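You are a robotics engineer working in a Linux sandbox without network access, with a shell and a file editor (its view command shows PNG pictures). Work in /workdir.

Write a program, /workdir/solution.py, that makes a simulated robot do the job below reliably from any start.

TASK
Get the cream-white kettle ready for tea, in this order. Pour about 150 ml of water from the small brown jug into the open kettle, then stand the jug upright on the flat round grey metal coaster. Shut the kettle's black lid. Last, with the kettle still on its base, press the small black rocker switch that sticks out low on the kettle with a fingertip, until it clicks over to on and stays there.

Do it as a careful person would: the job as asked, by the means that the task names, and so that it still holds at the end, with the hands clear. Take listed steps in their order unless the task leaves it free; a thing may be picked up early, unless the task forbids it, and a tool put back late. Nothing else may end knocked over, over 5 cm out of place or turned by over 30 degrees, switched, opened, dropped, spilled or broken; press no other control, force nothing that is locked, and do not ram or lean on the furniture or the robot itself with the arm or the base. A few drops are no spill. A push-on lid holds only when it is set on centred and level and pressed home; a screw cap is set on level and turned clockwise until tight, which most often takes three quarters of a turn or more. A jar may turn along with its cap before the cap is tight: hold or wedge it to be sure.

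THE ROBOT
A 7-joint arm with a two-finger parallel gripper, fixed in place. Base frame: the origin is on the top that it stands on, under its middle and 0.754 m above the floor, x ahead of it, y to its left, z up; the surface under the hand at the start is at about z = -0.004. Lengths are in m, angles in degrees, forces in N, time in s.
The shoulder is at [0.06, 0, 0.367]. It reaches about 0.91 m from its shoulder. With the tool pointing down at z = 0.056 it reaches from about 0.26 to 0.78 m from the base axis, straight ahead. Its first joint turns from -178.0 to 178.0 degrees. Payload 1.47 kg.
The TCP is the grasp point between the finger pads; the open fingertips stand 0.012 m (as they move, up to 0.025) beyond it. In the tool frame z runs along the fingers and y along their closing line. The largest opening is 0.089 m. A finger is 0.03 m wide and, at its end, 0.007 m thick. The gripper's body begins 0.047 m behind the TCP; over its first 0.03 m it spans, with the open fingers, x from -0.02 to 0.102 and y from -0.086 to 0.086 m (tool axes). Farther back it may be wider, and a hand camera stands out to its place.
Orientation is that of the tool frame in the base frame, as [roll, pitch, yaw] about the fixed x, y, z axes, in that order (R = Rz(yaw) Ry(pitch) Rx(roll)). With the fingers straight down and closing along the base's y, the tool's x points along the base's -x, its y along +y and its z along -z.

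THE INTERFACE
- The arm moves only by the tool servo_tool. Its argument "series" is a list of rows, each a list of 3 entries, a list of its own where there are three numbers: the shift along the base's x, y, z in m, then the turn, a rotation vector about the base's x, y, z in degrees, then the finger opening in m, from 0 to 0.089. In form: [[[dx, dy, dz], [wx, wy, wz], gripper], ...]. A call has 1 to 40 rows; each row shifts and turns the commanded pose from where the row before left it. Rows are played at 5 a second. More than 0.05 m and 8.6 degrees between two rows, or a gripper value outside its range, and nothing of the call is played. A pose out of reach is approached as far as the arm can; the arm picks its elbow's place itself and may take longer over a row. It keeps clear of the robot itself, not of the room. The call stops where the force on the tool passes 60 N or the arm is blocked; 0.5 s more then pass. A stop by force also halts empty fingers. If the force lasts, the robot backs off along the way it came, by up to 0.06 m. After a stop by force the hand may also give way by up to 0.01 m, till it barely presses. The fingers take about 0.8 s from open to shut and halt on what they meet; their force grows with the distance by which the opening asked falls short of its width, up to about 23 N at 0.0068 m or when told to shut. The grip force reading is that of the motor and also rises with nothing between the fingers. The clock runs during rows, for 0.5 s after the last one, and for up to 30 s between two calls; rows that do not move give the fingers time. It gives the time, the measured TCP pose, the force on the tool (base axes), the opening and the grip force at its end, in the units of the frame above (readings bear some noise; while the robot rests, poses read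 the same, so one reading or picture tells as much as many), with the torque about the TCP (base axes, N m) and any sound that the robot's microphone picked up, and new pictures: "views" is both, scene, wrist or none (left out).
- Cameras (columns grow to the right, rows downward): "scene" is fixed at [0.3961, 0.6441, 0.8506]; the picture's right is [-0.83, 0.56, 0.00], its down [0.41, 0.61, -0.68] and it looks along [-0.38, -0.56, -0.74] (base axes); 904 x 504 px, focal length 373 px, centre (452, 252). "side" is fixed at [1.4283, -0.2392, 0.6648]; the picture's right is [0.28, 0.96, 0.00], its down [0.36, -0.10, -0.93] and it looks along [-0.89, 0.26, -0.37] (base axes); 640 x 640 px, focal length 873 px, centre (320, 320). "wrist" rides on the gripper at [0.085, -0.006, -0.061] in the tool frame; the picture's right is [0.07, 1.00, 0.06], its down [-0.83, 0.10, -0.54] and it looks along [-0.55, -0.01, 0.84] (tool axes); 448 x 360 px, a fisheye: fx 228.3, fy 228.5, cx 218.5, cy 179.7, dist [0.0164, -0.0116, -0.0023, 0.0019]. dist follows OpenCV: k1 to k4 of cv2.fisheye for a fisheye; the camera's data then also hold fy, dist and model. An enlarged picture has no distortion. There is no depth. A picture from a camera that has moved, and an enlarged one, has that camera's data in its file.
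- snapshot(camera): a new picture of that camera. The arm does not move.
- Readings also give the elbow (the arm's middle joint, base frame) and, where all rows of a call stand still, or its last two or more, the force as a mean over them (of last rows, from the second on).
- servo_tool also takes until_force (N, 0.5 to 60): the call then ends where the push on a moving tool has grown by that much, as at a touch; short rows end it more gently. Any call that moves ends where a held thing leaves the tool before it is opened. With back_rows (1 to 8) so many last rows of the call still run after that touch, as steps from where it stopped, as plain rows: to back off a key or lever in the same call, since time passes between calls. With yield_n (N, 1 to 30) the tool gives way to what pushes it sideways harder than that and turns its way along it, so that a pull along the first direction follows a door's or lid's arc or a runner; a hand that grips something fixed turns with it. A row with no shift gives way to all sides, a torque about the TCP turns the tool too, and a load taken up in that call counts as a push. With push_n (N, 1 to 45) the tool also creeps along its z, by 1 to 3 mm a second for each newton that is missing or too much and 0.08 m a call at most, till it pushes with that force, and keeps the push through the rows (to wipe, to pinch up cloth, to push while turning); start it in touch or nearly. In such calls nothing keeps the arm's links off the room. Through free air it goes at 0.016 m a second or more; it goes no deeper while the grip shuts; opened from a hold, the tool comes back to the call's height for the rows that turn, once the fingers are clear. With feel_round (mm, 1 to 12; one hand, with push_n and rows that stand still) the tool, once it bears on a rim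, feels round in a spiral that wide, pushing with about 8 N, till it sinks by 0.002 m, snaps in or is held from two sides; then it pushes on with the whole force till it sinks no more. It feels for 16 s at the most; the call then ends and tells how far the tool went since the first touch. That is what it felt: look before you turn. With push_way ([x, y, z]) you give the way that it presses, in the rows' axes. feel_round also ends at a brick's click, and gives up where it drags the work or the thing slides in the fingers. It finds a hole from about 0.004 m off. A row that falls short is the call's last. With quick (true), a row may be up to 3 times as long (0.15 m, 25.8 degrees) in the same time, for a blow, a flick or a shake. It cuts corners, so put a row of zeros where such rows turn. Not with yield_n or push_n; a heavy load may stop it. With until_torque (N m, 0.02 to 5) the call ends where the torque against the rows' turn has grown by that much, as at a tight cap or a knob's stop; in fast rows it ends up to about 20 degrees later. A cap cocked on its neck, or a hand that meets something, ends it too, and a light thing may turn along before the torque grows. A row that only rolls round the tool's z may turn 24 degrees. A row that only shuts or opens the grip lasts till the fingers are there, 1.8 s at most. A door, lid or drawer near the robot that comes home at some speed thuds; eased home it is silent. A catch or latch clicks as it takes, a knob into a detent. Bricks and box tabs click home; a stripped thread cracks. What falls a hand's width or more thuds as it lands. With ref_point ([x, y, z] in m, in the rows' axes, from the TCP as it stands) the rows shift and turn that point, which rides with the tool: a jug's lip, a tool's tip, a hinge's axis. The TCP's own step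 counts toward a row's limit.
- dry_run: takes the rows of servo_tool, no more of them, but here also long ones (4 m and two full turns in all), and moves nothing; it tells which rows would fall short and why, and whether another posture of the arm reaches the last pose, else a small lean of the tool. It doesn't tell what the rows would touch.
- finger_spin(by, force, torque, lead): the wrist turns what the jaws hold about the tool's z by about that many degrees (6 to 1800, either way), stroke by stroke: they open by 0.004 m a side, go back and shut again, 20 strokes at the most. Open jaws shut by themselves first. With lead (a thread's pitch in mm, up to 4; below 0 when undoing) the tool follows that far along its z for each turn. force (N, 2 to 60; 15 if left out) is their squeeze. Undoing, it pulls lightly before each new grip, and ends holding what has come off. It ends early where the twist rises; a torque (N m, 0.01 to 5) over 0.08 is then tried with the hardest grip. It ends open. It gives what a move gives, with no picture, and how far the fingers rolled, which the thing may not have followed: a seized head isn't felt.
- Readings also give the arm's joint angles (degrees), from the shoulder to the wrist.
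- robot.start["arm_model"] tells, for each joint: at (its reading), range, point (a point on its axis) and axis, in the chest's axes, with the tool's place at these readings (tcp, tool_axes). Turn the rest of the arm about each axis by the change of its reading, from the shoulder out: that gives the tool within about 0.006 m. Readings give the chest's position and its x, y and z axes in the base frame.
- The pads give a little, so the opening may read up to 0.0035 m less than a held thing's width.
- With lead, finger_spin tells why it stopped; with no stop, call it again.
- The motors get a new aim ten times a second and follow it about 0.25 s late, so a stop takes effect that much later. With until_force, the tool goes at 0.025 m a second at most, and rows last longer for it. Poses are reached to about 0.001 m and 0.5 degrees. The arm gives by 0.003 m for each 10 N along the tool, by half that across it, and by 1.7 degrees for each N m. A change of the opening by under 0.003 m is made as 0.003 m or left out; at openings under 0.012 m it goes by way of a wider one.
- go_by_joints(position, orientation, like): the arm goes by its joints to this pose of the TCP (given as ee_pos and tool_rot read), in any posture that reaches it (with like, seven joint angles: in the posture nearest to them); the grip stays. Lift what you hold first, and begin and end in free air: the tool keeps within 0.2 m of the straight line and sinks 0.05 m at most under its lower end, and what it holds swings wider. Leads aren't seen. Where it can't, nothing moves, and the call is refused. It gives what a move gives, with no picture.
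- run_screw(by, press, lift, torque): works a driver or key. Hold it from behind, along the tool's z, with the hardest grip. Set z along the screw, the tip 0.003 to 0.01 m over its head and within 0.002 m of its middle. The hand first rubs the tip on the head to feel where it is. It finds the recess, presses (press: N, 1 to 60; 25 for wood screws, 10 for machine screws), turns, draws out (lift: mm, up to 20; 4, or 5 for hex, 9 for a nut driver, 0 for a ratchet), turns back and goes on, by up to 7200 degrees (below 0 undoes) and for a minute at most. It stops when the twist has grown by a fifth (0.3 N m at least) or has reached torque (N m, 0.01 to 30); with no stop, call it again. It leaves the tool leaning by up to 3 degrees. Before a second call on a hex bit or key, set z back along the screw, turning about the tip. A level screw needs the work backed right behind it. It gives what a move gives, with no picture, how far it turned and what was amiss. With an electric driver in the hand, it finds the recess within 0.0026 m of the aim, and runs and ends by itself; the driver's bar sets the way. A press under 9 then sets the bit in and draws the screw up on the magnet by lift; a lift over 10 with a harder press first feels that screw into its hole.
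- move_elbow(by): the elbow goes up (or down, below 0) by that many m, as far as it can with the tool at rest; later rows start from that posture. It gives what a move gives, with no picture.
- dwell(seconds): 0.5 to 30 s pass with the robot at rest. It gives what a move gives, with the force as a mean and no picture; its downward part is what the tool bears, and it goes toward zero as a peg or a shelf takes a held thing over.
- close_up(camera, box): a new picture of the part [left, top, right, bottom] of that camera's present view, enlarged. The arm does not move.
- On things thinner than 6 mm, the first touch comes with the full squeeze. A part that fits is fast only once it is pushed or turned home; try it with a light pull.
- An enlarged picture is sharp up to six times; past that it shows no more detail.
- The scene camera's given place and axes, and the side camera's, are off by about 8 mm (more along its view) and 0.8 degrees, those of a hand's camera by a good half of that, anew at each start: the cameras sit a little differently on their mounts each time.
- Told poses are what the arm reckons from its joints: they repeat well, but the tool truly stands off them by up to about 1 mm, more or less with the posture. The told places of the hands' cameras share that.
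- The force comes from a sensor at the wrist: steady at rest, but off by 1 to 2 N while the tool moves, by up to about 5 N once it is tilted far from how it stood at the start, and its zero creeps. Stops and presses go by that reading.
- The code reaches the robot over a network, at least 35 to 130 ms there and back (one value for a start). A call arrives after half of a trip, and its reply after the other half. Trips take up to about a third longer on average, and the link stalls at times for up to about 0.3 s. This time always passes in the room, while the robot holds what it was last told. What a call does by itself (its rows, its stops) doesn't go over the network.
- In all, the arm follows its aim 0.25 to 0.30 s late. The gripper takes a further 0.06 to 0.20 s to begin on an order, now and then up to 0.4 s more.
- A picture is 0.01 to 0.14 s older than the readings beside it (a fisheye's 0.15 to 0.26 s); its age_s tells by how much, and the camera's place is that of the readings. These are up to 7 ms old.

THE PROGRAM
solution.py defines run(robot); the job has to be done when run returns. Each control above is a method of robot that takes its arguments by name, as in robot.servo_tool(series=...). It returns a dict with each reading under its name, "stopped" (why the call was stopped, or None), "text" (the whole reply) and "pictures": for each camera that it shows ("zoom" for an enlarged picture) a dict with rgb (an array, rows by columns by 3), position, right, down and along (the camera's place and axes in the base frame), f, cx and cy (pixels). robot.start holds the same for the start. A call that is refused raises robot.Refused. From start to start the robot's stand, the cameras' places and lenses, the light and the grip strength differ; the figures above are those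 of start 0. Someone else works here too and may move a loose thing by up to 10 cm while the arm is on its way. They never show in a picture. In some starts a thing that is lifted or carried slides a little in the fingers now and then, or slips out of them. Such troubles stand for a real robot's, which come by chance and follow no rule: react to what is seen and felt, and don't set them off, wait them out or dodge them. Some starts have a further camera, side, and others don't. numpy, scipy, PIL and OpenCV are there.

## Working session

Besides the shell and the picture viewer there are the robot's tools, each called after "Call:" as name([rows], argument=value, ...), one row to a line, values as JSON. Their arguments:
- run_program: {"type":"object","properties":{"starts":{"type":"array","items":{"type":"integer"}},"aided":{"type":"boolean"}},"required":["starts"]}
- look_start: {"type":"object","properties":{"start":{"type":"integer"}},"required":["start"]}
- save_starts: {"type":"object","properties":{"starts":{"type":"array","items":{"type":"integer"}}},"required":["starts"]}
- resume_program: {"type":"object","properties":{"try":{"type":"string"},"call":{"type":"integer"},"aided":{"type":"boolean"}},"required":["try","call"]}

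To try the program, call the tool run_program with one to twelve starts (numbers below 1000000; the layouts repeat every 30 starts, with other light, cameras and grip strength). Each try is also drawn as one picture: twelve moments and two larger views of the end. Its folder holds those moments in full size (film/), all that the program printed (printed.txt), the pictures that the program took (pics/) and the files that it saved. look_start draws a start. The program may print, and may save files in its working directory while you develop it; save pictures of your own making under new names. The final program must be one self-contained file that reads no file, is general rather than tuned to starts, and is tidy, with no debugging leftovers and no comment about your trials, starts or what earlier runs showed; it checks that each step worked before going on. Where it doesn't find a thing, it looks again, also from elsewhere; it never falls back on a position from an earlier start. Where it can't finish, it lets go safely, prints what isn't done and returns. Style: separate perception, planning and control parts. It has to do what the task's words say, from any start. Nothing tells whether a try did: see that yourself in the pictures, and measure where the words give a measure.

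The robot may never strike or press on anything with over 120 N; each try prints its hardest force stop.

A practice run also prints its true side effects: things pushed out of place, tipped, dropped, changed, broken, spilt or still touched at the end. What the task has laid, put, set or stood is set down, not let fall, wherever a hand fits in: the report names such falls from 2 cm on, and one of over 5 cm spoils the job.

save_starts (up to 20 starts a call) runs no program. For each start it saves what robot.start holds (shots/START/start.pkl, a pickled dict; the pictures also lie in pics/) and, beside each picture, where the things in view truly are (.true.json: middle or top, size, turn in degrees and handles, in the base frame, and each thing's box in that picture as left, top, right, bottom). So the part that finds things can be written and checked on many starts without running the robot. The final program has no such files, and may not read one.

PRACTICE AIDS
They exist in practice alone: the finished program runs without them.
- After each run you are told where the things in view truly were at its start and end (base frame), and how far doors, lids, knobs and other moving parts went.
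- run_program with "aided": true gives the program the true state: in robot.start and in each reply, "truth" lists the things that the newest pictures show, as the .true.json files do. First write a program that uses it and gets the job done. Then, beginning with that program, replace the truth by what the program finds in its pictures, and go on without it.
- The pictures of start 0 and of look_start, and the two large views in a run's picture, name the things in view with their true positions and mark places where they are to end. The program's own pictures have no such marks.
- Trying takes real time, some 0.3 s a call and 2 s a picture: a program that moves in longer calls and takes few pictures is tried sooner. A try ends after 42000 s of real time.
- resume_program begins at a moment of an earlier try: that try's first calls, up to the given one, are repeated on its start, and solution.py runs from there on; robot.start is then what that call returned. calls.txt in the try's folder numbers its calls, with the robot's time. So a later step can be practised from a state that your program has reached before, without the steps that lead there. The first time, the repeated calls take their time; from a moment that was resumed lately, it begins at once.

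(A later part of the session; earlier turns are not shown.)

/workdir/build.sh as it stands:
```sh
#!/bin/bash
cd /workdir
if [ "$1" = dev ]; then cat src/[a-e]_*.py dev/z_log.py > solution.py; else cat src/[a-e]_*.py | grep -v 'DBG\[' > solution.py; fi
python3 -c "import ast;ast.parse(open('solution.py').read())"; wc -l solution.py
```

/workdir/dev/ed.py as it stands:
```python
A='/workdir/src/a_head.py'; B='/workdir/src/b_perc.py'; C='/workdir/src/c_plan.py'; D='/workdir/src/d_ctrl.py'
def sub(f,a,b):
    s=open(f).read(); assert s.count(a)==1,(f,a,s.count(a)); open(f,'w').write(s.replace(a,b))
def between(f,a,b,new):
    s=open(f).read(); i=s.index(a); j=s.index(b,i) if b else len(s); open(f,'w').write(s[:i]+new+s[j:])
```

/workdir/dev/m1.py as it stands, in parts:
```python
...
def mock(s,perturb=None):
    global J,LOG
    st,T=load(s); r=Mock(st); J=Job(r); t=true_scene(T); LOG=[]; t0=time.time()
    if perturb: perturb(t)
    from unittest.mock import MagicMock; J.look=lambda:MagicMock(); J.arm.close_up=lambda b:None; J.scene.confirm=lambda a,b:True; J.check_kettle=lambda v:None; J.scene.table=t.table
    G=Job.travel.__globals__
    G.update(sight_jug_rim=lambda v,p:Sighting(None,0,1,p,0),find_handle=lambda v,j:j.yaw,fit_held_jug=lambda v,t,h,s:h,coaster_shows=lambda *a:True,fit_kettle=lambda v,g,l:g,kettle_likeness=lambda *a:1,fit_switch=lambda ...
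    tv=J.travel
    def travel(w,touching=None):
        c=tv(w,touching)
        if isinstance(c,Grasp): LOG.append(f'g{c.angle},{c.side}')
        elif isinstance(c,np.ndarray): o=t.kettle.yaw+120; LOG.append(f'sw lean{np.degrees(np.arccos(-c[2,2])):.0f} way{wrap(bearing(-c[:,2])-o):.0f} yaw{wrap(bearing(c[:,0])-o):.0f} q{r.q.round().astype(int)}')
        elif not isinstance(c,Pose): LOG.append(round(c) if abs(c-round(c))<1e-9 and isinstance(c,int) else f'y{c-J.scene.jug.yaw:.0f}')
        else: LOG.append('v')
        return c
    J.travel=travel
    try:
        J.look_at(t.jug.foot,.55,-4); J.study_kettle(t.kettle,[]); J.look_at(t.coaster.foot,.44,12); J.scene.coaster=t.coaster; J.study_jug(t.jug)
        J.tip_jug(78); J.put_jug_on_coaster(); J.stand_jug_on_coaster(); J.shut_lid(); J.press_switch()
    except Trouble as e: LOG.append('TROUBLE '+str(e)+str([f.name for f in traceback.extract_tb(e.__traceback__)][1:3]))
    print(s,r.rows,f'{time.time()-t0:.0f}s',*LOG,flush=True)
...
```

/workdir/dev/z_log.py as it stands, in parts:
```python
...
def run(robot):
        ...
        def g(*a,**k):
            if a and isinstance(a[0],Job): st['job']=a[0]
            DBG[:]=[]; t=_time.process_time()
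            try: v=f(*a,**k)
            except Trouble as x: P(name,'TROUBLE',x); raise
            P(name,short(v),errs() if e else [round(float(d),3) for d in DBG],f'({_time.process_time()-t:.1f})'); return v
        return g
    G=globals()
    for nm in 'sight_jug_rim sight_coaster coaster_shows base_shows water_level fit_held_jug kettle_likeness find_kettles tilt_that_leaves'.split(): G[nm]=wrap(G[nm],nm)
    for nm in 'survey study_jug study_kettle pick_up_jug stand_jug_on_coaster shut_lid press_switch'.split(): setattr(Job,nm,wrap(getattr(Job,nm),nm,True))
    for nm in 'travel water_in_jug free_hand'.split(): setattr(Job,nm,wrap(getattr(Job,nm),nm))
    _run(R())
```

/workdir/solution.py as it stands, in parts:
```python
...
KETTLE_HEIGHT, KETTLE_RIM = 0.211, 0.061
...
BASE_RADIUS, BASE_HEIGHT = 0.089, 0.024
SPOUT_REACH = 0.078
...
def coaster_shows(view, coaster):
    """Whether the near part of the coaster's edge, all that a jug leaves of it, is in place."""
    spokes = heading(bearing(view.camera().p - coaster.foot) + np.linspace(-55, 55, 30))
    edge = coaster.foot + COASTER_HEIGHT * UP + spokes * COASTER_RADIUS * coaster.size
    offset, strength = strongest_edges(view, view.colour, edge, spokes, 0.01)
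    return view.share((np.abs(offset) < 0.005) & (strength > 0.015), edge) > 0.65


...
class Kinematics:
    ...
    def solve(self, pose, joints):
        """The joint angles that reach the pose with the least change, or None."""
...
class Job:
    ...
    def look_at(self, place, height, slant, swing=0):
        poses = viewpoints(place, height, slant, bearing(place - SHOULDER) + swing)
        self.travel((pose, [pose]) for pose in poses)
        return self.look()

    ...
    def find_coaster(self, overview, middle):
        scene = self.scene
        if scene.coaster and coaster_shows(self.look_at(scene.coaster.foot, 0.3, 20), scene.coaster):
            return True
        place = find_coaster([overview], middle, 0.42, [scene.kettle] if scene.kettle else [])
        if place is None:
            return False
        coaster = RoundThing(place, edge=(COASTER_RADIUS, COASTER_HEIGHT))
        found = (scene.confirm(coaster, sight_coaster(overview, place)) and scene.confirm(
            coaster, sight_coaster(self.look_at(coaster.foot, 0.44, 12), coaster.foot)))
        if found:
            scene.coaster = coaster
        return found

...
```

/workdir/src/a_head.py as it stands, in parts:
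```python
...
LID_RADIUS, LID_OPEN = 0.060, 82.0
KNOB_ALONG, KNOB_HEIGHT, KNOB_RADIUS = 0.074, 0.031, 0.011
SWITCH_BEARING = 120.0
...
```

```bash
cd /workdir; grep -n -B8 -A14 -m1 'TROUBLE' runs/011_start3/dev.txt | cut -c1-220; cat runs/011_start3/printed.txt | tail -20; for s in 56 58 61; do echo $s; grep fit_held runs/012_start$s/dev.txt | cut -c1-90; done
```

```text
109- 100.2   pic 17 pick_up_jug
110- 100.2 fit_held_jug [-0.  46.9 76.8] lean -6.1 [0.983, 0.215] (0.0)
111- 100.2    servo 6  [0.2741, -0.4094, 0.1086] [-104   31   41  124  -28   40  -45] [-0.1, 0.3, -9.4] 0.0101   [4s]
112- 102.2    dwell [-0.1, 0.1, -9.4] [0.32, -0.06, 0.0]
113- 103.3   pic 18 check_hold
114- 103.3 fit_held_jug [-0.  47.  76.6] lean -6.2 [0.983, 0.228] (0.0)
115- 103.3 pick_up_jug None re jug [-1.2  0.8] 0.0 kettle [0.2 1.2] -0.9 coaster [ 0.8 -0.1] table -0.6 size 0.990 z -2.6 mount [-0.9  2.6  0.3] [-0.4  0.3 -0.3] (0.5)
116- 103.3    servo 16  [0.2751, -0.4098, 0.2367] [-114   14   53  121  -10   55  -56] [0.0, 0.3, -0.2] 0.0  stopped in row 6: the held thing left the tool; the commanded pose is  [97s]
117: 105.1 travel TROUBLE the arm stopped in row 6: the held thing left the tool; the commanded pose is now the measured one
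118- 105.1    servo 7  [0.275, -0.4101, 0.3368] [-116    3   54  112    0   70  -63] [-0.2, 0.2, 0.0] 0.0   [125s]
119- 107.1 free_hand None [] (0.1)
120- 107.1    servo 14  [0.2295, -0.3513, 0.4633] [-123  -43   39  126   34   76  -28] [-0.5, 0.5, -0.6] 0.0   [75s]
121- 110.6 travel [ 229.  -351.6  463.5] lean -14.4 [] (0.0)
122- 111.7   pic 19 find
123- 111.7 find_kettles  [0.69, 0.71, 1.1, 1.33] (0.3)
124- 111.7    servo 8  [0.0771, -0.3795, 0.4157] [-140  -28   42  121   18   81  -17] [-0.6, 0.3, 0.1] 0.0   [17s]
125- 114.4 travel [  77.4 -378.7  415.4] lean 0.0 [] (0.0)
126- 115.5   pic 20 study_kettle
127- 115.5 kettle_likeness 0.8113 [] (0.0)
128- 115.5 kettle_likeness 0.8113 [] (0.0)
129- 115.5 study_kettle True re jug [  23.2 -133.2] -45.0 kettle [-0.4  0.6] -1.5 coaster [ 0.8 -0.1] table -0.6 size 0.990 z -2.6 mount [-0.9  2.6  0.3] [-0.4  0.3 -0.3] (0.1)
130- 115.5    servo 15  [0.157, -0.6283, 0.2359] [-114   48   49   78  -36   70   19] [-0.4, 0.1, 0.2] 0.0   [21s]
131- 119.4 travel [ 158.1 -628.1  235.4] lean 0.0 [] (0.0)
Mishap: the kettle isn't where it was.
Mishap: the arm stopped in row 6: the held thing left the tool; the commanded pose is now the measured one.
Mishap: a thing was not found.
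Mishap: a thing was not found.
Not done: pour the water; stand the jug on the coaster; shut the lid; press the switch
56
  46.6 fit_held_jug [ 0.  47.8 74.2] lean -6.8 [0.883, 0.195] (0.0)
  50.4 fit_held_jug [ 0.  45.7 79.3] lean -5.2 [1.0, 0.224] (0.0)
  58.7 fit_held_jug [ 0.  45.6 80. ] lean -5.1 [1.0, 0.318] (0.0)
  62.7 fit_held_jug [ 0.  45.4 80. ] lean -4.9 [0.983, 0.389] (0.0)
  71.9 fit_held_jug [ 0.  45.5 79.8] lean -5.0 [0.983, 0.282] (0.0)
  78.7 fit_held_jug [ 0.  46.1 79.1] lean -5.4 [0.983, 0.253] (0.0)
58
  48.3 fit_held_jug [ 0.  46.3 75.4] lean -5.5 [1.0, 0.233] (0.0)
  51.2 fit_held_jug [ 0.  46.4 75.1] lean -5.6 [1.0, 0.245] (0.0)
  58.9 fit_held_jug [ 0.  46.1 75.3] lean -5.4 [0.967, 0.309] (0.0)
  62.0 fit_held_jug [ 0.  46.3 75.6] lean -5.5 [0.783, 0.286] (0.0)
  71.2 fit_held_jug [ 0.  44.8 79. ] lean -4.4 [0.983, 0.293] (0.0)
  78.8 fit_held_jug [ 0.  45.  79.1] lean -4.5 [0.983, 0.265] (0.0)
61
  39.8 fit_held_jug [-0. 47. 75.] lean -6.2 [1.0, 0.187] (0.0)
  42.8 fit_held_jug [-0.  44.4 80.4] lean -4.2 [1.0, 0.219] (0.0)
  50.2 fit_held_jug [-0.  37.7 93.1] lean 0.4 [0.2, 0.049, 1.0, 0.243] (0.0)
  54.1 fit_held_jug [-0.  38.5 93.1] lean -0.1 [0.967, 0.159] (0.0)
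  64.0 fit_held_jug [-0.  38.1 93.4] lean 0.2 [0.9, 0.2] (0.0)
  70.5 fit_held_jug [ -0.   23.7 113.3] lean 8.5 [0.233, 0.057, 0.85, 0.207] (0.0)
```

```bash
cd /workdir/dev; sed -i 's/base_shows=lambda \*a:True)/base_shows=lambda *a:True,kettle_shows=lambda *a:True,disregard_jug=lambda *a:None,lip_in_sight=lambda v,t,h,s:h.p[2]>.078)/' m1.py; nproc; for g in "0 1 2 3 4 5 6 7" "8 9 10 11 12 13 14 15" "16 17 18 19 20 21 22" "23 24 25 26 27 28 29"; do OMP_NUM_THREADS=1 python3 m1.py $g & done 2>&1 | sort -n | cut -c1-170; sed -n '732p;802p;1193p' ../solution.py
```

```text
2
0 411 3s swing v v v v v v g60,-1 -90 y0 v v v v 0 sw lean18 way-0 yaw0 q[ 25   6  26 148 -31  39 -38]
1 431 3s v v v v v v g60,-1 -90 y0 v v v v 0 swing sw lean34 way-40 yaw-134 q[ 19 -37 -76 171 -82  71  76]
2 426 3s swing v v v v v v g60,-1 -90 y-30 v v v v 0 sw lean34 way-70 yaw16 q[-100   15   71  154  -38   59  -88]
3 427 5s swing v v v v v v swing g95,-1 -90 y0 v v v v 0 swing sw lean26 way-40 yaw-13 q[-17 -13 -46 166 -62  41 -62]
4 450 4s v v v v v v g60,-1 -90 y-30 v v v v 0 sw lean18 way-30 yaw1 q[ 22 -29 -49 176 -71  41 -80]
5 426 2s v v v v v v g60,-1 -90 y0 v v v v 0 sw lean18 way0 yaw0 q[ 53   6   1 147 -29  37 -45]
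6 429 2s v v v v v v g60,-1 -90 y0 v v v v 0 sw lean18 way0 yaw0 q[ 25  -1  16 158 -34  32 -46]
7 434 1s v v v v v v g60,-1 -90 y0 v v v v 0 sw lean18 way0 yaw0 q[ 29  -1  18 156 -32  34 -47]
8 402 2s swing v v v v v v g60,-1 -90 y0 v v v v 0 sw lean18 way0 yaw0 q[ 21   6  28 150 -36  36 -43]
9 422 2s v v v v v v g60,-1 -90 y0 v v v v 0 sw lean18 way0 yaw0 q[ 40   6  38 150 -39  36 -45]
10 432 2s v v v v v v g60,-1 -90 y0 v v v v 0 sw lean18 way0 yaw0 q[ 28   5  27 150 -34  36 -45]
11 431 3s swing v v v v v v g60,-1 -90 y-30 v v v v 0 swing sw lean50 way50 yaw116 q[-110    8    3  158   36   60  -44]
12 426 3s swing v v v v v v g60,-1 -90 y0 v v v v 0 sw lean18 way0 yaw-0 q[ 24   1  23 155 -33  34 -44]
13 418 3s swing v v v v v v g60,-1 -90 y0 v v v v 0 swing sw lean18 way-20 yaw1 q[  9 -24 -47 173 -60  41 -57]
14 420 2s swing v v v v v v g60,-1 -90 y0 v v v v 0 sw lean18 way0 yaw0 q[ 34   6  20 148 -33  37 -45]
15 414 2s swing v v v v v v g60,-1 -90 y0 v v v v 0 sw lean18 way-0 yaw-0 q[ 29   8  27 145 -31  40 -36]
16 418 3s swing v v v v v v g60,-1 -90 y0 v v v v 0 sw lean18 way-0 yaw0 q[ 23   8  23 146 -33  39 -40]
17 434 2s v v v v v v g60,-1 -90 y0 v v v v 0 sw lean18 way0 yaw0 q[ 32  -1  10 156 -34  33 -50]
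18 425 2s v v v v v v g60,-1 -90 y0 v v v v 0 sw lean18 way0 yaw0 q[ 13   8  38 148 -37  38 -41]
19 451 7s v v v v v v swing g130,-1 -90 y0 v v v v 0 swing sw lean50 way50 yaw116 q[-103   11    3  155   34   61  -44]
20 431 2s v v v v v v g60,-1 -90 y0 v v v v 0 sw lean18 way0 yaw0 q[ 49   2  30 154 -37  32 -51]
21 439 3s v v v v v v swing g60,-1 -90 y-30 v v v v 0 sw lean26 way-40 yaw3 q[ 56 -36 -68 172 -73  63 -60]
22 423 1s swing v v v v v v g60,-1 -90 y0 v v v v 0 sw lean18 way0 yaw0 q[ 23  -2  25 158 -32  33 -47]
23 422 3s v v v v v v g60,-1 -90 y0 v v v v 0 sw lean18 way0 yaw0 q[ 54   8  -9 146 -28  36 -47]
24 423 2s swing v v v v v v g60,-1 -90 y0 v v v v 0 sw lean18 way0 yaw0 q[ 24  -2  16 157 -34  32 -51]
25 433 2s v v v v v v g60,-1 -90 y0 v v v v 0 sw lean18 way0 yaw0 q[ 25   3  25 151 -34  35 -46]
26 419 4s swing v v v v v v swing g60,-1 -90 y0 LIM swing v v v swing v swing 0 swing sw lean50 way70 yaw-7 q[-95  14   1 150  27  64  80]
27 427 2s v v v v v v g60,-1 -90 y0 v v v v 0 sw lean18 way0 yaw0 q[ 54   4  27 152 -37  34 -46]
28 432 3s v v v v v v g60,-1 -90 y-30 v v v v 0 sw lean34 way-50 yaw-10 q[ 40 -19 -46 174 -62  54 -54]
29 423 2s v v v v v v g60,-1 -90 y0 v v v v 0 sw lean18 way0 yaw0 q[ 71   1 -22 155 -32  33 -46]
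                  + [(0, 0, BASE_RADIUS, BASE_HEIGHT), (SPOUT_REACH - 0.02, 0, 0.02, KETTLE_HEIGHT)])
        return [joints for joints in (self.solve(pose, seed) for seed in seeds) if joints is not None]
        if scene.coaster and coaster_shows(self.look_at(scene.coaster.foot, 0.3, 20), scene.coaster):
```

```bash
cd /workdir/dev; cat > e3.py <<'E'
from ed import *
sub(C,"""                  + [(0, 0, BASE_RADIUS, BASE_HEIGHT), (SPOUT_REACH - 0.02, 0, 0.02, KETTLE_HEIGHT)])""","""                  + [(SPOUT_REACH - 0.02, 0, 0.02, KETTLE_HEIGHT)]
                  + [(0, 0, BASE_RADIUS, BASE_HEIGHT)])""")
sub(C,"""        return [joints for joints in (self.solve(pose, seed) for seed in seeds) if joints is not None]""","""        solved = [self.solve(pose, seed) for seed in seeds]
        return [joints for joints in solved if joints is not None]""")
sub(D,"""        scene = self.scene
        if scene.coaster and coaster_shows(self.look_at(scene.coaster.foot, 0.3, 20), scene.coaster):""","""        scene, known = self.scene, self.scene.coaster
        if known and coaster_shows(self.look_at(known.foot, 0.3, 20), known):""")
E
python3 e3.py; cd ..; ./build.sh; cat > dev/unused.py <<'E'
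import ast,re,collections
s=open('/workdir/solution.py').read(); t=ast.parse(s)
loads=collections.Counter(); defs=set()
for n in ast.walk(t):
    if isinstance(n,ast.Name): (loads.update([n.id]) if isinstance(n.ctx,ast.Load) else defs.add(n.id))
    elif isinstance(n,ast.Attribute): (loads.update([n.attr]) if isinstance(n.ctx,ast.Load) else defs.add(n.attr))
    elif isinstance(n,(ast.FunctionDef,ast.ClassDef)): defs.add(n.name)
    elif isinstance(n,ast.alias): defs.add(n.asname or n.name)
print('unused',[d for d in defs if not loads[d]])
for f in ast.walk(t):
    if isinstance(f,ast.FunctionDef):
        L={n.id for n in ast.walk(f) if isinstance(n,ast.Name) and isinstance(n.ctx,ast.Load)}
        S={n.id for n in ast.walk(f) if isinstance(n,ast.Name) and not isinstance(n.ctx,ast.Load)}|{a.arg for a in f.args.args}
        if S-L-{'_','self'}: print(f.name,S-L)
print([i+1 for i,l in enumerate(s.split('\n')) if len(l)>100])
E
python3 dev/unused.py; ./build.sh dev
```

```text
1460 solution.py
unused ['__init__', '_', '__matmul__', 'KNOB_RADIUS']
[]
1528 solution.py
```

```bash
cd /workdir; sed -i 's/^KNOB_ALONG, KNOB_HEIGHT, KNOB_RADIUS = 0.074, 0.031, 0.011/KNOB_ALONG, KNOB_HEIGHT = 0.074, 0.031/' src/a_head.py; sed -i 's/kettle_likeness find_kettles/kettle_likeness kettle_shows deepest_watchable find_kettles/' dev/z_log.py; ./build.sh dev
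```

```text
1528 solution.py
```

Call:
run_program(starts=[92,94,97,98,100,106,108,110,112,115,117,119], aided=false)

```text
start 92: the program ran to its end; ended at 158 s after 105 calls; force stops 0; side effects: none; picture: runs/013_start92/film.png
truly, at the start (base frame, m): stoneware jug middle [0.401, -0.332, 0.047], turned 156.0 degrees; kettle middle [0.147, -0.242, 0.105], turned 138.0 degrees; coaster middle [0.258, -0.49, -0.007], turned 129.0 degrees; kettle lid middle [0.13, -0.228, 0.263], turned to 81.8 degrees (shut 0.0, open 82.0); kettle switch middle [0.193, -0.154, 0.029], turned to 0.0 degrees (shut 0.0, open 14.0)
truly, at the end (base frame, m): stoneware jug middle [0.249, -0.477, 0.05], turned 127.0 degrees; kettle middle [0.147, -0.243, 0.105], turned 138.0 degrees; coaster middle [0.258, -0.49, -0.007], turned 129.0 degrees; kettle lid middle [0.168, -0.262, 0.206], turned to -0.0 degrees (shut 0.0, open 82.0); kettle switch middle [0.193, -0.156, 0.02], turned to 14.0 degrees (shut 0.0, open 14.0); kettle base middle [0.171, -0.268, 0.003], turned 138.0 degrees; kettle base cord middle [0.04, -0.261, 0.001]; kettle base plug middle [-0.04, -0.167, 0.012], turned 121.0 degrees; vinegar bottle cap middle [-0.146, -0.405, 0.185], turned 102.0 degrees
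truly, parts that move: kettle lid turns from 0 (shut) to 82 (open) degrees: 81.8 at the start, -0 to 81.8 on the way, -0 at the end; kettle switch turns from 0 (shut) to 14 (open) degrees: 0 at the start, 0 to 14 on the way, 14 at the end
Poured about 151 ml.
All done.

start 94: the program ran to its end; ended at 150 s after 105 calls; force stops 0; side effects: none; picture: runs/013_start94/film.png
truly, at the start (base frame, m): stoneware jug middle [0.493, -0.143, 0.049], turned 176.0 degrees; kettle middle [0.278, -0.207, 0.107], turned 178.0 degrees; coaster middle [0.508, -0.339, -0.005], turned -178.0 degrees; kettle lid middle [0.255, -0.206, 0.266], turned to 82.0 degrees (shut 0.0, open 82.0); kettle switch middle [0.258, -0.11, 0.031], turned to 0.0 degrees (shut 0.0, open 14.0)
truly, at the end (base frame, m): stoneware jug middle [0.491, -0.34, 0.052], turned 176.0 degrees; kettle middle [0.277, -0.207, 0.107], turned 178.0 degrees; coaster middle [0.508, -0.339, -0.005], turned -178.0 degrees; kettle lid middle [0.305, -0.208, 0.208], turned to -0.0 degrees (shut 0.0, open 82.0); kettle switch middle [0.258, -0.11, 0.022], turned to 14.0 degrees (shut 0.0, open 14.0); kettle base middle [0.303, -0.207, 0.005], turned 178.0 degrees; kettle base cord middle [0.199, -0.282, 0.003]; kettle base plug middle [0.08, -0.259, 0.014], turned 161.0 degrees
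truly, parts that move: kettle lid turns from 0 (shut) to 82 (open) degrees: 82 at the start, -0 to 82 on the way, -0 at the end; kettle switch turns from 0 (shut) to 14 (open) degrees: 0 at the start, 0 to 14 on the way, 14 at the end
Poured about 149 ml.
All done.

start 97: the program ran to its end; ended at 152 s after 100 calls; force stops 0; side effects: none; picture: runs/013_start97/film.png
truly, at the start (base frame, m): stoneware jug middle [0.545, 0.201, 0.053], turned -174.0 degrees; kettle middle [0.335, 0.094, 0.111], turned -178.0 degrees; coaster middle [0.576, -0.006, -0.001], turned -176.0 degrees; kettle lid middle [0.312, 0.093, 0.27], turned to 81.8 degrees (shut 0.0, open 82.0); kettle switch middle [0.307, 0.189, 0.035], turned to 0.0 degrees (shut 0.0, open 14.0)
truly, at the end (base frame, m): stoneware jug middle [0.56, -0.008, 0.056], turned -174.0 degrees; kettle middle [0.335, 0.095, 0.111], turned -178.0 degrees; coaster middle [0.576, -0.006, -0.001], turned -176.0 degrees; kettle lid middle [0.362, 0.096, 0.212], turned to -0.0 degrees (shut 0.0, open 82.0); kettle switch middle [0.308, 0.189, 0.026], turned to 14.0 degrees (shut 0.0, open 14.0); kettle base middle [0.362, 0.099, 0.009], turned -178.0 degrees; kettle base cord middle [0.267, -0.002, 0.007]; kettle base plug middle [0.181, -0.021, 0.019], turned -155.0 degrees; vinegar bottle cap middle [0.221, -0.228, 0.191], turned -180.0 degrees
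truly, parts that move: kettle lid turns from 0 (shut) to 82 (open) degrees: 81.8 at the start, -0 to 81.8 on the way, -0 at the end; kettle switch turns from 0 (shut) to 14 (open) degrees: 0 at the start, 0 to 14 on the way, 14 at the end
Poured about 143 ml.
All done.

start 98: the program ran to its end; ended at 143 s after 101 calls; force stops 0; side effects: none; picture: runs/013_start98/film.png
truly, at the start (base frame, m): stoneware jug middle [0.582, 0.185, 0.048], turned 168.0 degrees; kettle middle [0.346, 0.127, 0.106], turned -177.0 degrees; coaster middle [0.594, 0.041, -0.006], turned 163.0 degrees; kettle lid middle [0.324, 0.125, 0.265], turned to 82.0 degrees (shut 0.0, open 82.0); kettle switch middle [0.317, 0.222, 0.03], turned to 0.0 degrees (shut 0.0, open 14.0); vinegar bottle cap middle [0.26, -0.191, 0.186], turned 163.0 degrees; mint cordial bottle cap middle [0.185, -0.334, 0.221], turned 97.0 degrees
truly, at the end (base frame, m): stoneware jug middle [0.578, 0.045, 0.052], turned 168.0 degrees; kettle middle [0.346, 0.127, 0.106], turned -177.0 degrees; coaster middle [0.594, 0.041, -0.006], turned 163.0 degrees; kettle lid middle [0.374, 0.128, 0.207], turned to -0.0 degrees (shut 0.0, open 82.0); kettle switch middle [0.318, 0.221, 0.021], turned to 14.0 degrees (shut 0.0, open 14.0); kettle base middle [0.379, 0.133, 0.004], turned -180.0 degrees; kettle base cord middle [0.277, 0.046, 0.002]; kettle base plug middle [0.169, 0.046, 0.014], turned -180.0 degrees; vinegar bottle cap middle [0.26, -0.191, 0.186], turned 163.0 degrees
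truly, parts that move: kettle lid turns from 0 (shut) to 82 (open) degrees: 82 at the start, -0 to 82 on the way, -0 at the end; kettle switch turns from 0 (shut) to 14 (open) degrees: 0 at the start, 0 to 14 on the way, 14 at the end
Poured about 146 ml.
All done.

start 100: the program ran to its end; ended at 138 s after 98 calls; force stops 0; side effects: none; picture: runs/013_start100/film.png
truly, at the start (base frame, m): stoneware jug middle [0.571, 0.268, 0.052], turned -167.0 degrees; kettle middle [0.333, 0.157, 0.111], turned -170.0 degrees; coaster middle [0.591, 0.077, -0.001], turned -169.0 degrees; kettle lid middle [0.311, 0.152, 0.269], turned to 81.8 degrees (shut 0.0, open 82.0); kettle switch middle [0.292, 0.247, 0.035], turned to 0.0 degrees (shut 0.0, open 14.0); vinegar bottle cap middle [0.316, -0.164, 0.191], turned -170.0 degrees; vinegar bottle middle [0.316, -0.164, 0.096], turned -170.0 degrees
truly, at the end (base frame, m): stoneware jug middle [0.575, 0.072, 0.056], turned -167.0 degrees; kettle middle [0.333, 0.157, 0.111], turned -170.0 degrees; coaster middle [0.591, 0.077, -0.001], turned -169.0 degrees; kettle lid middle [0.36, 0.161, 0.212], turned to -0.0 degrees (shut 0.0, open 82.0); kettle switch middle [0.293, 0.247, 0.026], turned to 14.0 degrees (shut 0.0, open 14.0); kettle base middle [0.366, 0.164, 0.009], turned -174.0 degrees; kettle base cord middle [0.285, 0.073, 0.007]; kettle base plug middle [0.188, 0.07, 0.018], turned -173.0 degrees; vinegar bottle cap middle [0.316, -0.164, 0.191], turned -170.0 degrees; vinegar bottle middle [0.316, -0.164, 0.096], turned -170.0 degrees
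truly, parts that move: kettle lid turns from 0 (shut) to 82 (open) degrees: 81.8 at the start, -0 to 81.8 on the way, -0 at the end; kettle switch turns from 0 (shut) to 14 (open) degrees: 0 at the start, 0 to 14 on the way, 14 at the end
Poured about 150 ml.
All done.

start 106: the program ran to its end; ended at 139 s after 96 calls; force stops 0; side effects: none; picture: runs/013_start106/film.png
truly, at the start (base frame, m): stoneware jug middle [0.564, 0.19, 0.049], turned -176.0 degrees; kettle middle [0.35, 0.121, 0.107], turned 175.0 degrees; coaster middle [0.615, -0.011, -0.004], turned -172.0 degrees; kettle lid middle [0.329, 0.122, 0.266], turned to 81.8 degrees (shut 0.0, open 82.0); kettle switch middle [0.336, 0.219, 0.031], turned to 0.0 degrees (shut 0.0, open 14.0)
truly, at the end (base frame, m): stoneware jug middle [0.599, -0.013, 0.053], turned -176.0 degrees; kettle middle [0.35, 0.121, 0.107], turned 175.0 degrees; coaster middle [0.615, -0.011, -0.004], turned -172.0 degrees; kettle lid middle [0.378, 0.118, 0.208], turned to -0.0 degrees (shut 0.0, open 82.0); kettle switch middle [0.336, 0.218, 0.022], turned to 14.0 degrees (shut 0.0, open 14.0); kettle base middle [0.38, 0.114, 0.005], turned 179.0 degrees; kettle base cord middle [0.279, 0.032, 0.003]; kettle base plug middle [0.181, 0.034, 0.015], turned -175.0 degrees
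truly, parts that move: kettle lid turns from 0 (shut) to 82 (open) degrees: 81.8 at the start, -0 to 81.8 on the way, -0 at the end; kettle switch turns from 0 (shut) to 14 (open) degrees: 0 at the start, 0 to 14 on the way, 14 at the end
Poured about 150 ml.
All done.

start 108: the program ran to its end; ended at 258 s after 195 calls; force stops 0; side effects: none; picture: runs/013_start108/film.png
truly, at the start (base frame, m): stoneware jug middle [0.589, 0.218, 0.05], turned 172.0 degrees; kettle middle [0.344, 0.141, 0.108], turned -176.0 degrees; coaster middle [0.622, 0.04, -0.004], turned 164.0 degrees; kettle lid middle [0.323, 0.139, 0.266], turned to 81.8 degrees (shut 0.0, open 82.0); kettle switch middle [0.314, 0.236, 0.032], turned to 0.0 degrees (shut 0.0, open 14.0)
truly, at the end (base frame, m): stoneware jug middle [0.606, 0.044, 0.053], turned 166.0 degrees; kettle middle [0.349, 0.143, 0.108], turned 176.0 degrees; coaster middle [0.622, 0.04, -0.004], turned 164.0 degrees; kettle lid middle [0.377, 0.14, 0.209], turned to -0.0 degrees (shut 0.0, open 82.0); kettle switch middle [0.333, 0.24, 0.023], turned to 14.0 degrees (shut 0.0, open 14.0); kettle base middle [0.378, 0.144, 0.006], turned -179.0 degrees; kettle base cord middle [0.28, 0.06, 0.004]; kettle base plug middle [0.161, 0.07, 0.015], turned 167.0 degrees
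truly, parts that move: kettle lid turns from 0 (shut) to 82 (open) degrees: 81.8 at the start, -0 to 82 on the way, -0 at the end; kettle switch turns from 0 (shut) to 14 (open) degrees: 0 at the start, 0 to 14 on the way, 14 at the end
Mishap: the jug has slipped.
Poured about 174 ml.
All done.

start 110: the program ran to its end; ended at 146 s after 99 calls; force stops 0; side effects: none; picture: runs/013_start110/film.png
truly, at the start (base frame, m): stoneware jug middle [0.365, 0.455, 0.053], turned -133.0 degrees; kettle middle [0.254, 0.26, 0.111], turned -137.0 degrees; coaster middle [0.525, 0.363, -0.001], turned -152.0 degrees; kettle lid middle [0.238, 0.245, 0.27], turned to 82.0 degrees (shut 0.0, open 82.0); kettle switch middle [0.171, 0.314, 0.035], turned to 0.0 degrees (shut 0.0, open 14.0)
truly, at the end (base frame, m): stoneware jug middle [0.514, 0.35, 0.057], turned -132.0 degrees; kettle middle [0.254, 0.261, 0.111], turned -137.0 degrees; coaster middle [0.525, 0.363, -0.001], turned -152.0 degrees; kettle lid middle [0.274, 0.279, 0.212], turned to -0.0 degrees (shut 0.0, open 82.0); kettle switch middle [0.171, 0.314, 0.026], turned to 14.0 degrees (shut 0.0, open 14.0); kettle base middle [0.272, 0.282, 0.009], turned -139.0 degrees; kettle base cord middle [0.247, 0.153, 0.007]; kettle base plug middle [0.142, 0.084, 0.019], turned -158.0 degrees
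truly, parts that move: kettle lid turns from 0 (shut) to 82 (open) degrees: 82 at the start, -0 to 82 on the way, -0 at the end; kettle switch turns from 0 (shut) to 14 (open) degrees: 0 at the start, 0 to 14 on the way, 14 at the end
Poured about 149 ml.
All done.

start 112: the program ran to its end; ended at 142 s after 100 calls; force stops 0; side effects: none; picture: runs/013_start112/film.png
truly, at the start (base frame, m): stoneware jug middle [0.56, 0.173, 0.05], turned -170.0 degrees; kettle middle [0.329, 0.095, 0.109], turned -176.0 degrees; coaster middle [0.589, 0.013, -0.003], turned -177.0 degrees; kettle lid middle [0.306, 0.093, 0.267], turned to 82.0 degrees (shut 0.0, open 82.0); kettle switch middle [0.299, 0.189, 0.033], turned to 0.0 degrees (shut 0.0, open 14.0)
truly, at the end (base frame, m): stoneware jug middle [0.572, 0.008, 0.054], turned -169.0 degrees; kettle middle [0.329, 0.095, 0.109], turned -176.0 degrees; coaster middle [0.589, 0.013, -0.003], turned -177.0 degrees; kettle lid middle [0.356, 0.097, 0.21], turned to -0.0 degrees (shut 0.0, open 82.0); kettle switch middle [0.299, 0.189, 0.023], turned to 14.0 degrees (shut 0.0, open 14.0); kettle base middle [0.355, 0.1, 0.006], turned -177.0 degrees; kettle base cord middle [0.262, 0.009, 0.005]; kettle base plug middle [0.169, 0.006, 0.016], turned -165.0 degrees; vinegar bottle cap middle [0.242, -0.221, 0.188], turned 172.0 degrees; vinegar bottle middle [0.242, -0.221, 0.094], turned 172.0 degrees
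truly, parts that move: kettle lid turns from 0 (shut) to 82 (open) degrees: 82 at the start, -0 to 82 on the way, -0 at the end; kettle switch turns from 0 (shut) to 14 (open) degrees: 0 at the start, 0 to 14 on the way, 14 at the end
Poured about 147 ml.
All done.

start 115: the program ran to its end; ended at 147 s after 100 calls; force stops 0; side effects: none; picture: runs/013_start115/film.png
truly, at the start (base frame, m): stoneware jug middle [0.567, 0.239, 0.052], turned -168.0 degrees; kettle middle [0.344, 0.129, 0.111], turned -174.0 degrees; coaster middle [0.579, 0.042, -0.001], turned -177.0 degrees; kettle lid middle [0.322, 0.126, 0.269], turned to 81.8 degrees (shut 0.0, open 82.0); kettle switch middle [0.31, 0.223, 0.035], turned to 0.0 degrees (shut 0.0, open 14.0); vinegar bottle cap middle [0.244, -0.229, 0.19], turned 152.0 degrees
truly, at the end (base frame, m): stoneware jug middle [0.563, 0.039, 0.056], turned -172.0 degrees; kettle middle [0.344, 0.129, 0.111], turned -174.0 degrees; coaster middle [0.579, 0.042, -0.001], turned -177.0 degrees; kettle lid middle [0.372, 0.131, 0.212], turned to -0.0 degrees (shut 0.0, open 82.0); kettle switch middle [0.311, 0.222, 0.025], turned to 14.0 degrees (shut 0.0, open 14.0); kettle base middle [0.373, 0.135, 0.008], turned -178.0 degrees; kettle base cord middle [0.273, 0.045, 0.007]; kettle base plug middle [0.165, 0.042, 0.018], turned -178.0 degrees
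truly, parts that move: kettle lid turns from 0 (shut) to 82 (open) degrees: 81.8 at the start, -0 to 81.8 on the way, -0 at the end; kettle switch turns from 0 (shut) to 14 (open) degrees: 0 at the start, 0 to 14 on the way, 14 at the end
Poured about 152 ml.
All done.

start 117: the program ran to its end; ended at 144 s after 99 calls; force stops 0; side effects: none; picture: runs/013_start117/film.png
truly, at the start (base frame, m): stoneware jug middle [0.344, 0.481, 0.046], turned -140.0 degrees; kettle middle [0.239, 0.26, 0.105], turned -140.0 degrees; coaster middle [0.51, 0.306, -0.007], turned -147.0 degrees; kettle lid middle [0.221, 0.245, 0.263], turned to 81.9 degrees (shut 0.0, open 82.0); kettle switch middle [0.159, 0.319, 0.029], turned to 0.0 degrees (shut 0.0, open 14.0); vinegar bottle cap middle [0.354, -0.063, 0.184], turned 174.0 degrees; mint cordial bottle cap middle [0.329, -0.187, 0.219], turned -145.0 degrees; vinegar bottle middle [0.354, -0.063, 0.09], turned 174.0 degrees
truly, at the end (base frame, m): stoneware jug middle [0.499, 0.294, 0.05], turned -139.0 degrees; kettle middle [0.239, 0.26, 0.105], turned -140.0 degrees; coaster middle [0.51, 0.306, -0.007], turned -147.0 degrees; kettle lid middle [0.26, 0.277, 0.205], turned to -0.0 degrees (shut 0.0, open 82.0); kettle switch middle [0.159, 0.318, 0.019], turned to 14.0 degrees (shut 0.0, open 14.0); kettle base middle [0.258, 0.277, 0.002], turned -139.0 degrees; kettle base cord middle [0.244, 0.142, 0.0]; kettle base plug middle [0.172, 0.07, 0.012], turned -132.0 degrees; vinegar bottle cap middle [0.354, -0.063, 0.184], turned 174.0 degrees
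truly, parts that move: kettle lid turns from 0 (shut) to 82 (open) degrees: 81.9 at the start, -0 to 81.9 on the way, -0 at the end; kettle switch turns from 0 (shut) to 14 (open) degrees: 0 at the start, 0 to 14 on the way, 14 at the end
Poured about 151 ml.
All done.

start 119: the program ran to its end; ended at 141 s after 101 calls; force stops 0; side effects: none; picture: runs/013_start119/film.png
truly, at the start (base frame, m): stoneware jug middle [0.537, 0.199, 0.048], turned 164.0 degrees; kettle middle [0.329, 0.108, 0.106], turned -177.0 degrees; coaster middle [0.584, -0.028, -0.006], turned 177.0 degrees; kettle lid middle [0.308, 0.106, 0.264], turned to 81.8 degrees (shut 0.0, open 82.0); kettle switch middle [0.3, 0.203, 0.03], turned to 0.0 degrees (shut 0.0, open 14.0)
truly, at the end (base frame, m): stoneware jug middle [0.567, -0.025, 0.051], turned 165.0 degrees; kettle middle [0.33, 0.108, 0.106], turned -177.0 degrees; coaster middle [0.584, -0.028, -0.006], turned 177.0 degrees; kettle lid middle [0.358, 0.109, 0.207], turned to -0.0 degrees (shut 0.0, open 82.0); kettle switch middle [0.301, 0.202, 0.021], turned to 14.0 degrees (shut 0.0, open 14.0); kettle base middle [0.362, 0.105, 0.004], turned -177.0 degrees; kettle base cord middle [0.264, 0.012, 0.002]; kettle base plug middle [0.157, 0.002, 0.013], turned -175.0 degrees; vinegar bottle cap middle [0.232, -0.221, 0.186], turned 166.0 degrees
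truly, parts that move: kettle lid turns from 0 (shut) to 82 (open) degrees: 81.8 at the start, -0 to 81.8 on the way, -0 at the end; kettle switch turns from 0 (shut) to 14 (open) degrees: 0 at the start, 0 to 14 on the way, 14 at the end
Poured about 153 ml.
All done.
```

```bash
cd /workdir; grep -v -E 'sight_|travel \[|water_level|kettle_likeness' runs/013_start108/dev.txt | sed -E 's/\[ *-?[0-9]+( +-?[0-9]+){6}\] //' | cut -c1-150 | sed -n '20,150p'; cd dev; python3 wt.py '../runs/013*'
```

```text
  26.0    servo 2  [0.6145, 0.1963, 0.2025] [0.2, -0.1, 0.1] 0.0399   [3s]
  27.8    servo 7  [0.5828, 0.1853, 0.1538] [0.3, 0.1, 0.0] 0.0399   [3s]
  30.0 travel Grasp(angle=60, side=-1, higher=0.0) [] (0.1)
  31.1   pic 6 pick_up_jug
  31.1 deepest_watchable Grasp(angle=60, side=-1, higher=np.float64(0.0)) [] (0.0)
  31.1    servo 3  [0.5835, 0.1851, 0.1335] [0.2, -0.1, -0.2] 0.0399   [2s]
  32.3    servo 12 5 [0.5836, 0.1852, 0.0756] [0.3, 0.0, -0.1] 0.0399   [5s]
  35.3    servo 2  [0.5833, 0.1852, 0.0753] [0.1, -0.1, -0.1] 0.0099   [3s]
  37.8   pic 7 pick_up_jug
  37.8 fit_held_jug [ 0.  47.5 76. ] lean -6.4 [1.0, 0.224] (0.0)
  37.8    servo 6  [0.5849, 0.1864, 0.1086] [-0.1, 0.2, 3.1] 0.0118   [16s]
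  39.7    dwell [0.6, 0.1, 2.8] [0.27, -0.25, -0.03]
  40.7   pic 8 check_hold
  40.7 fit_held_jug [ 0.  19.4 73.2] lean 14.6 [0.517, 0.342] (0.0)
  40.7 pick_up_jug None  size 0.994 z -6.3 mount [ 3.   0.5 -0.2] [ 0.1 -0.1 -0.2] (0.2)
  40.7    servo 27  [0.387, 0.2339, 0.2921] [1.8, 1.1, -5.7] 0.0072   [102s]
  46.9 travel -90 [] (0.1)
  46.9    dwell [1.8, 1.3, -4.8] [0.36, -0.07, 0.09]
  47.9   pic 9 check_hold
  47.9 fit_held_jug None [0.067, 0.016, 0.4, 0.065, 0.417, 0.061, 0.383, 0.061, 0.15, 0.02] (0.0)
  47.9    servo 27  [0.592, 0.1893, 0.1076] [-0.5, -1.0, 20.3] 0.0072   [77s]
  54.0 travel 171.5000 [] (0.1)
  54.0    servo 40 3.5 [0.5938, 0.1891, 0.1055] [-0.2, -0.5, -5.1] 0.0072  stopped in row 3: the force on the tool changed by as much as was aske [6s]
  55.2    servo 2  [0.5935, 0.1896, 0.1054] [-0.1, 0.1, -0.5] 0.0399   [29s]
  56.8    servo 6  [0.5929, 0.1891, 0.1856] [-0.2, -0.1, -0.5] 0.0399   [6s]
  58.6    servo 7  [0.5935, 0.1892, 0.286] [-0.1, 0.0, -0.4] 0.0399   [7s]
  60.6 free_hand None [] (0.1)
  60.6    servo 21  [0.508, 0.1772, 0.4596] [-0.2, 0.1, -0.2] 0.0399   [159s]
  66.5   pic 10 find
  66.5 find_kettles  [0.63, 0.66, 0.72, 1.66] (0.2)
  66.5    servo 7  [0.3925, 0.1472, 0.4119] [0.0, 0.1, -0.3] 0.0399   [5s]
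  69.8   pic 11 study_kettle
  69.8 kettle_shows True [] (0.0)
  69.8 study_kettle True  size 0.994 z -6.3 mount [ 3.   0.5 -0.2] [ 0.1 -0.1 -0.2] (0.1)
  69.8    servo 15  [0.6452, 0.0408, 0.232] [0.1, -0.2, 0.2] 0.0399   [8s]
  74.6   pic 12 find_coaster
  74.6 coaster_shows True [1.0, 1.0, 0.0, 0.132] (0.0)
  74.6    servo 9  [0.6055, 0.2146, 0.1924] [0.0, -0.1, -0.1] 0.0399   [6s]
  78.3   pic 13 study_jug
  78.3    servo 14  [0.6663, 0.1087, 0.1788] [0.0, -0.1, -0.3] 0.0399   [8s]
  82.9   pic 14 study_jug
  82.9    servo 6  [0.6295, 0.2027, 0.2019] [-0.1, 0.0, -0.3] 0.0399   [4s]
  85.9   pic 15 study_jug
  85.9 study_jug True  size 0.993 z -6.2 mount [ 3.1  0.8 -0.2] [ 0.1 -0.2 -0.1] (0.2)
  85.9 survey None  size 0.993 z -6.2 mount [ 3.1  0.8 -0.2] [ 0.1 -0.2 -0.1] (0.8)
  85.9 water_in_jug 240.2936 [0.049, 0.377, 0.034] (0.1)
  85.9 tilt_that_leaves 75.5442 [] (0.0)
  85.9    servo 7  [0.5963, 0.1921, 0.1548] [0.3, 0.3, 0.3] 0.0399   [5s]
  88.3 travel Grasp(angle=60, side=-1, higher=0.0) [] (0.1)
  89.3   pic 16 pick_up_jug
  89.3 deepest_watchable Grasp(angle=60, side=-1, higher=np.float64(0.0)) [] (0.0)
  89.3    servo 3  [0.5964, 0.1917, 0.134] [-0.1, 0.2, 0.0] 0.0399   [3s]
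  90.6    servo 12 5 [0.5965, 0.1917, 0.0745] [0.0, -0.4, 0.0] 0.0399   [7s]
  93.6    servo 2  [0.5965, 0.1915, 0.0745] [-0.2, -0.5, 0.1] 0.0099   [6s]
  96.2   pic 17 pick_up_jug
  96.2 fit_held_jug [ 0.  47.1 75.7] lean -6.2 [0.983, 0.24] (0.0)
  96.2    servo 6  [0.596, 0.1913, 0.1042] [0.1, -0.1, -5.7] 0.0099   [8s]
  98.1    dwell [-0.1, -0.1, -5.8] [-0.15, 0.11, 0.0]
  99.1   pic 18 check_hold
  99.1 fit_held_jug [ 0.  47.2 75.1] lean -6.3 [0.967, 0.244] (0.0)
  99.1 pick_up_jug None  size 0.993 z -6.2 mount [ 3.   0.8 -0.1] [ 0.1 -0.2 -0.1] (0.3)
  99.1    servo 27  [0.4043, 0.2316, 0.311] [0.1, -0.3, -5.8] 0.0099   [19s]
 105.3 travel -90 [] (0.0)
 105.3    dwell [0.0, -0.4, -6.0] [0.27, 0.02, 0.0]
 106.5   pic 19 check_hold
 106.5 fit_held_jug [ 0.  47.6 75.4] lean -6.5 [0.967, 0.274] (0.0)
 106.5 base_shows True [1.0, 0.767] (0.0)
 106.5    servo 7  [0.4041, 0.2321, 0.3285] [0.0, 0.1, -5.9] 0.0099   [6s]
 108.6    dwell [0.0, -0.2, -6.4] [0.11, 0.04, 0.01]
 109.6   pic 20 check_hold
 109.6 fit_held_jug [ 0.  47.6 75.3] lean -6.6 [0.95, 0.311] (0.0)
 109.6    servo 27  [0.4037, 0.2321, 0.3286] [-0.3, -0.3, -4.7] 0.0103   [936s]
 115.7    servo 7  [0.4036, 0.2325, 0.3106] [0.2, 0.2, -4.6] 0.0095   [156s]
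 117.9    dwell [-0.1, -0.1, -5.0] [0.19, -0.01, 0.0]
 118.9   pic 21 check_hold
 118.9 fit_held_jug [ 0.  48.3 73.2] lean -7.1 [0.917, 0.249] (0.0)
 118.9    servo 27  [0.5971, 0.0088, 0.1067] [-0.2, 0.1, -4.8] 0.0095   [34s]
 125.8 travel 169.5000 [] (0.0)
 125.8    dwell [-0.2, -0.1, -4.9] [-0.14, 0.07, 0.0]
 126.9   pic 22 check_hold
 126.9 fit_held_jug [ 0.  48.1 74. ] lean -6.9 [0.983, 0.266] (0.0)
 126.9 coaster_shows True [1.0, 0.567, -0.0, 0.172] (0.0)
 126.9    servo 4  [0.5972, 0.0098, 0.0872] [-0.2, -0.2, -4.8] 0.0095   [4s]
 128.3    servo 12 3.5 [0.5973, 0.0094, 0.0776] [-0.4, -0.2, -4.0] 0.0095  stopped in row 8: the force on the tool changed by as much as was aske [7s]
 130.5    servo 2  [0.5977, 0.0096, 0.0774] [-0.3, -0.1, -0.1] 0.0395   [4s]
 131.9    servo 6  [0.5971, 0.0093, 0.1575] [-0.5, -0.1, 0.2] 0.0395   [4s]
 133.7    servo 20  [0.6044, 0.0388, 0.1958] [-0.4, -0.1, -0.1] 0.0395   [10s]
 139.4   pic 23 study_jug
 139.4    servo 14  [0.6309, -0.0826, 0.1834] [-0.3, -0.1, 0.1] 0.0395   [8s]
 144.1   pic 24 study_jug
 144.1    servo 6  [0.6245, 0.0178, 0.2055] [-0.3, 0.0, -0.1] 0.0395   [4s]
 147.3   pic 25 study_jug
 147.3 study_jug True  size 0.993 z -5.9 mount [ 3.   0.8 -0.4] [ 0.1 -0.1 -0.1] (0.2)
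 147.3 water_in_jug 122.9375 [0.029, 0.32, 0.03] (0.1)
 147.3 tilt_that_leaves 75.5231 [] (0.0)
 147.3    servo 9  [0.597, 0.0101, 0.158] [-0.2, 0.3, 0.0] 0.0395   [6s]
 150.2 travel Grasp(angle=60, side=-1, higher=0.0) [] (0.1)
 151.3   pic 26 pick_up_jug
 151.3 deepest_watchable Grasp(angle=60, side=-1, higher=np.float64(0.0)) [] (0.0)
 151.3    servo 3  [0.5969, 0.0098, 0.1378] [-0.1, 0.3, -0.1] 0.0395   [3s]
 152.5    servo 12 5 [0.5972, 0.0098, 0.0792] [0.0, 0.3, 0.2] 0.0395   [7s]
 155.5    servo 2  [0.597, 0.0097, 0.0792] [-0.3, 0.1, 0.2] 0.0099   [8s]
 159.0   pic 27 pick_up_jug
 159.0 fit_held_jug [ 0.  46.8 76.2] lean -5.9 [0.967, 0.223] (0.0)
 159.0    servo 6  [0.5968, 0.0095, 0.1088] [0.1, -0.1, -5.0] 0.0099   [6s]
 161.0    dwell [0.0, 0.1, -5.0] [-0.16, 0.1, 0.0]
 162.0   pic 28 check_hold
 162.0 fit_held_jug [ 0.  46.6 76.4] lean -5.8 [0.983, 0.254] (0.0)
 162.0 pick_up_jug None  size 0.993 z -6.0 mount [ 2.9  0.9 -0.3] [ 0.1 -0.1 -0.1] (0.2)
 162.0    servo 27  [0.4041, 0.2327, 0.3118] [0.1, 0.0, -4.7] 0.0099   [37s]
 168.1 travel -90 [] (0.1)
 168.1    dwell [-0.1, 0.0, -4.8] [0.17, 0.01, -0.01]
 169.2   pic 29 check_hold
 169.2 fit_held_jug [ 0.  45.  79.4] lean -4.6 [1.0, 0.262] (0.0)
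 169.2 base_shows True [0.957, 0.767] (0.0)
 169.2    servo 7  [0.4035, 0.2307, 0.3302] [-0.2, -0.1, -4.7] 0.0099   [7s]
 171.2    dwell [0.0, 0.0, -4.9] [0.03, 0.03, 0.0]
 172.3   pic 30 check_hold
 172.3 fit_held_jug [ 0.  46.  79.2] lean -5.3 [0.95, 0.352] (0.0)
 172.3    servo 27  [0.4034, 0.231, 0.3309] [-0.2, 0.3, -4.3] 0.0099   [141s]
 178.3    servo 7  [0.405, 0.2313, 0.314] [-0.1, 0.3, -4.2] 0.0099   [8s]
 180.3    dwell [-0.1, 0.3, -4.2] [0.11, 0.0, 0.0]
 181.3   pic 31 check_hold
 181.3 fit_held_jug [ 0.  45.4 79.7] lean -4.9 [0.967, 0.261] (0.0)
 181.3    servo 27  [0.5968, 0.0101, 0.1111] [-0.2, 0.0, -4.5] 0.0099   [18s]
 187.7 travel 168.5000 [] (0.0)
 187.7    dwell [0.1, 0.3, -4.3] [-0.18, 0.1, 0.01]
 188.7   pic 32 check_hold
 188.7 fit_held_jug [ 0.  45.4 79.3] lean -4.8 [0.95, 0.243] (0.0)
 188.7 coaster_shows True [1.0, 0.533, -0.0, 0.167] (0.0)
 188.7    servo 5  [0.5972, 0.0107, 0.0913] [0.0, 0.3, -4.5] 0.0099   [5s]
../runs/013_start100 [4, 5] [116.] [119.] [0.14 0.12]
../runs/013_start106 [4, 5] [132.] [156.] [ 0.22 -0.02]
../runs/013_start108 [6, 9, 5] [ 80. 132.] [ 62. 112.] [-0.19 -0.01 -0.  ]
../runs/013_start110 [4, 5] [149.] [168.] [ 0.03 -0.15]
../runs/013_start112 [4, 5] [147.] [164.] [ 0.07 -0.1 ]
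../runs/013_start115 [4, 5] [140.] [145.] [0.18 0.13]
../runs/013_start117 [4, 5] [129.] [99.] [-0.13  0.17]
../runs/013_start119 [4, 5] [145.] [151.] [-0.22 -0.28]
../runs/013_start92 [4, 5] [134.] [151.] [ 0.1  -0.07]
../runs/013_start94 [4, 5] [150.] [134.] [-0.14  0.02]
../runs/013_start97 [4, 5] [153.] [177.] [ 0.2  -0.03]
../runs/013_start98 [4, 5] [155.] [173.] [ 0.04 -0.13]
[135.94876732 141.61786792] [5.7958471 9.3362809]
```

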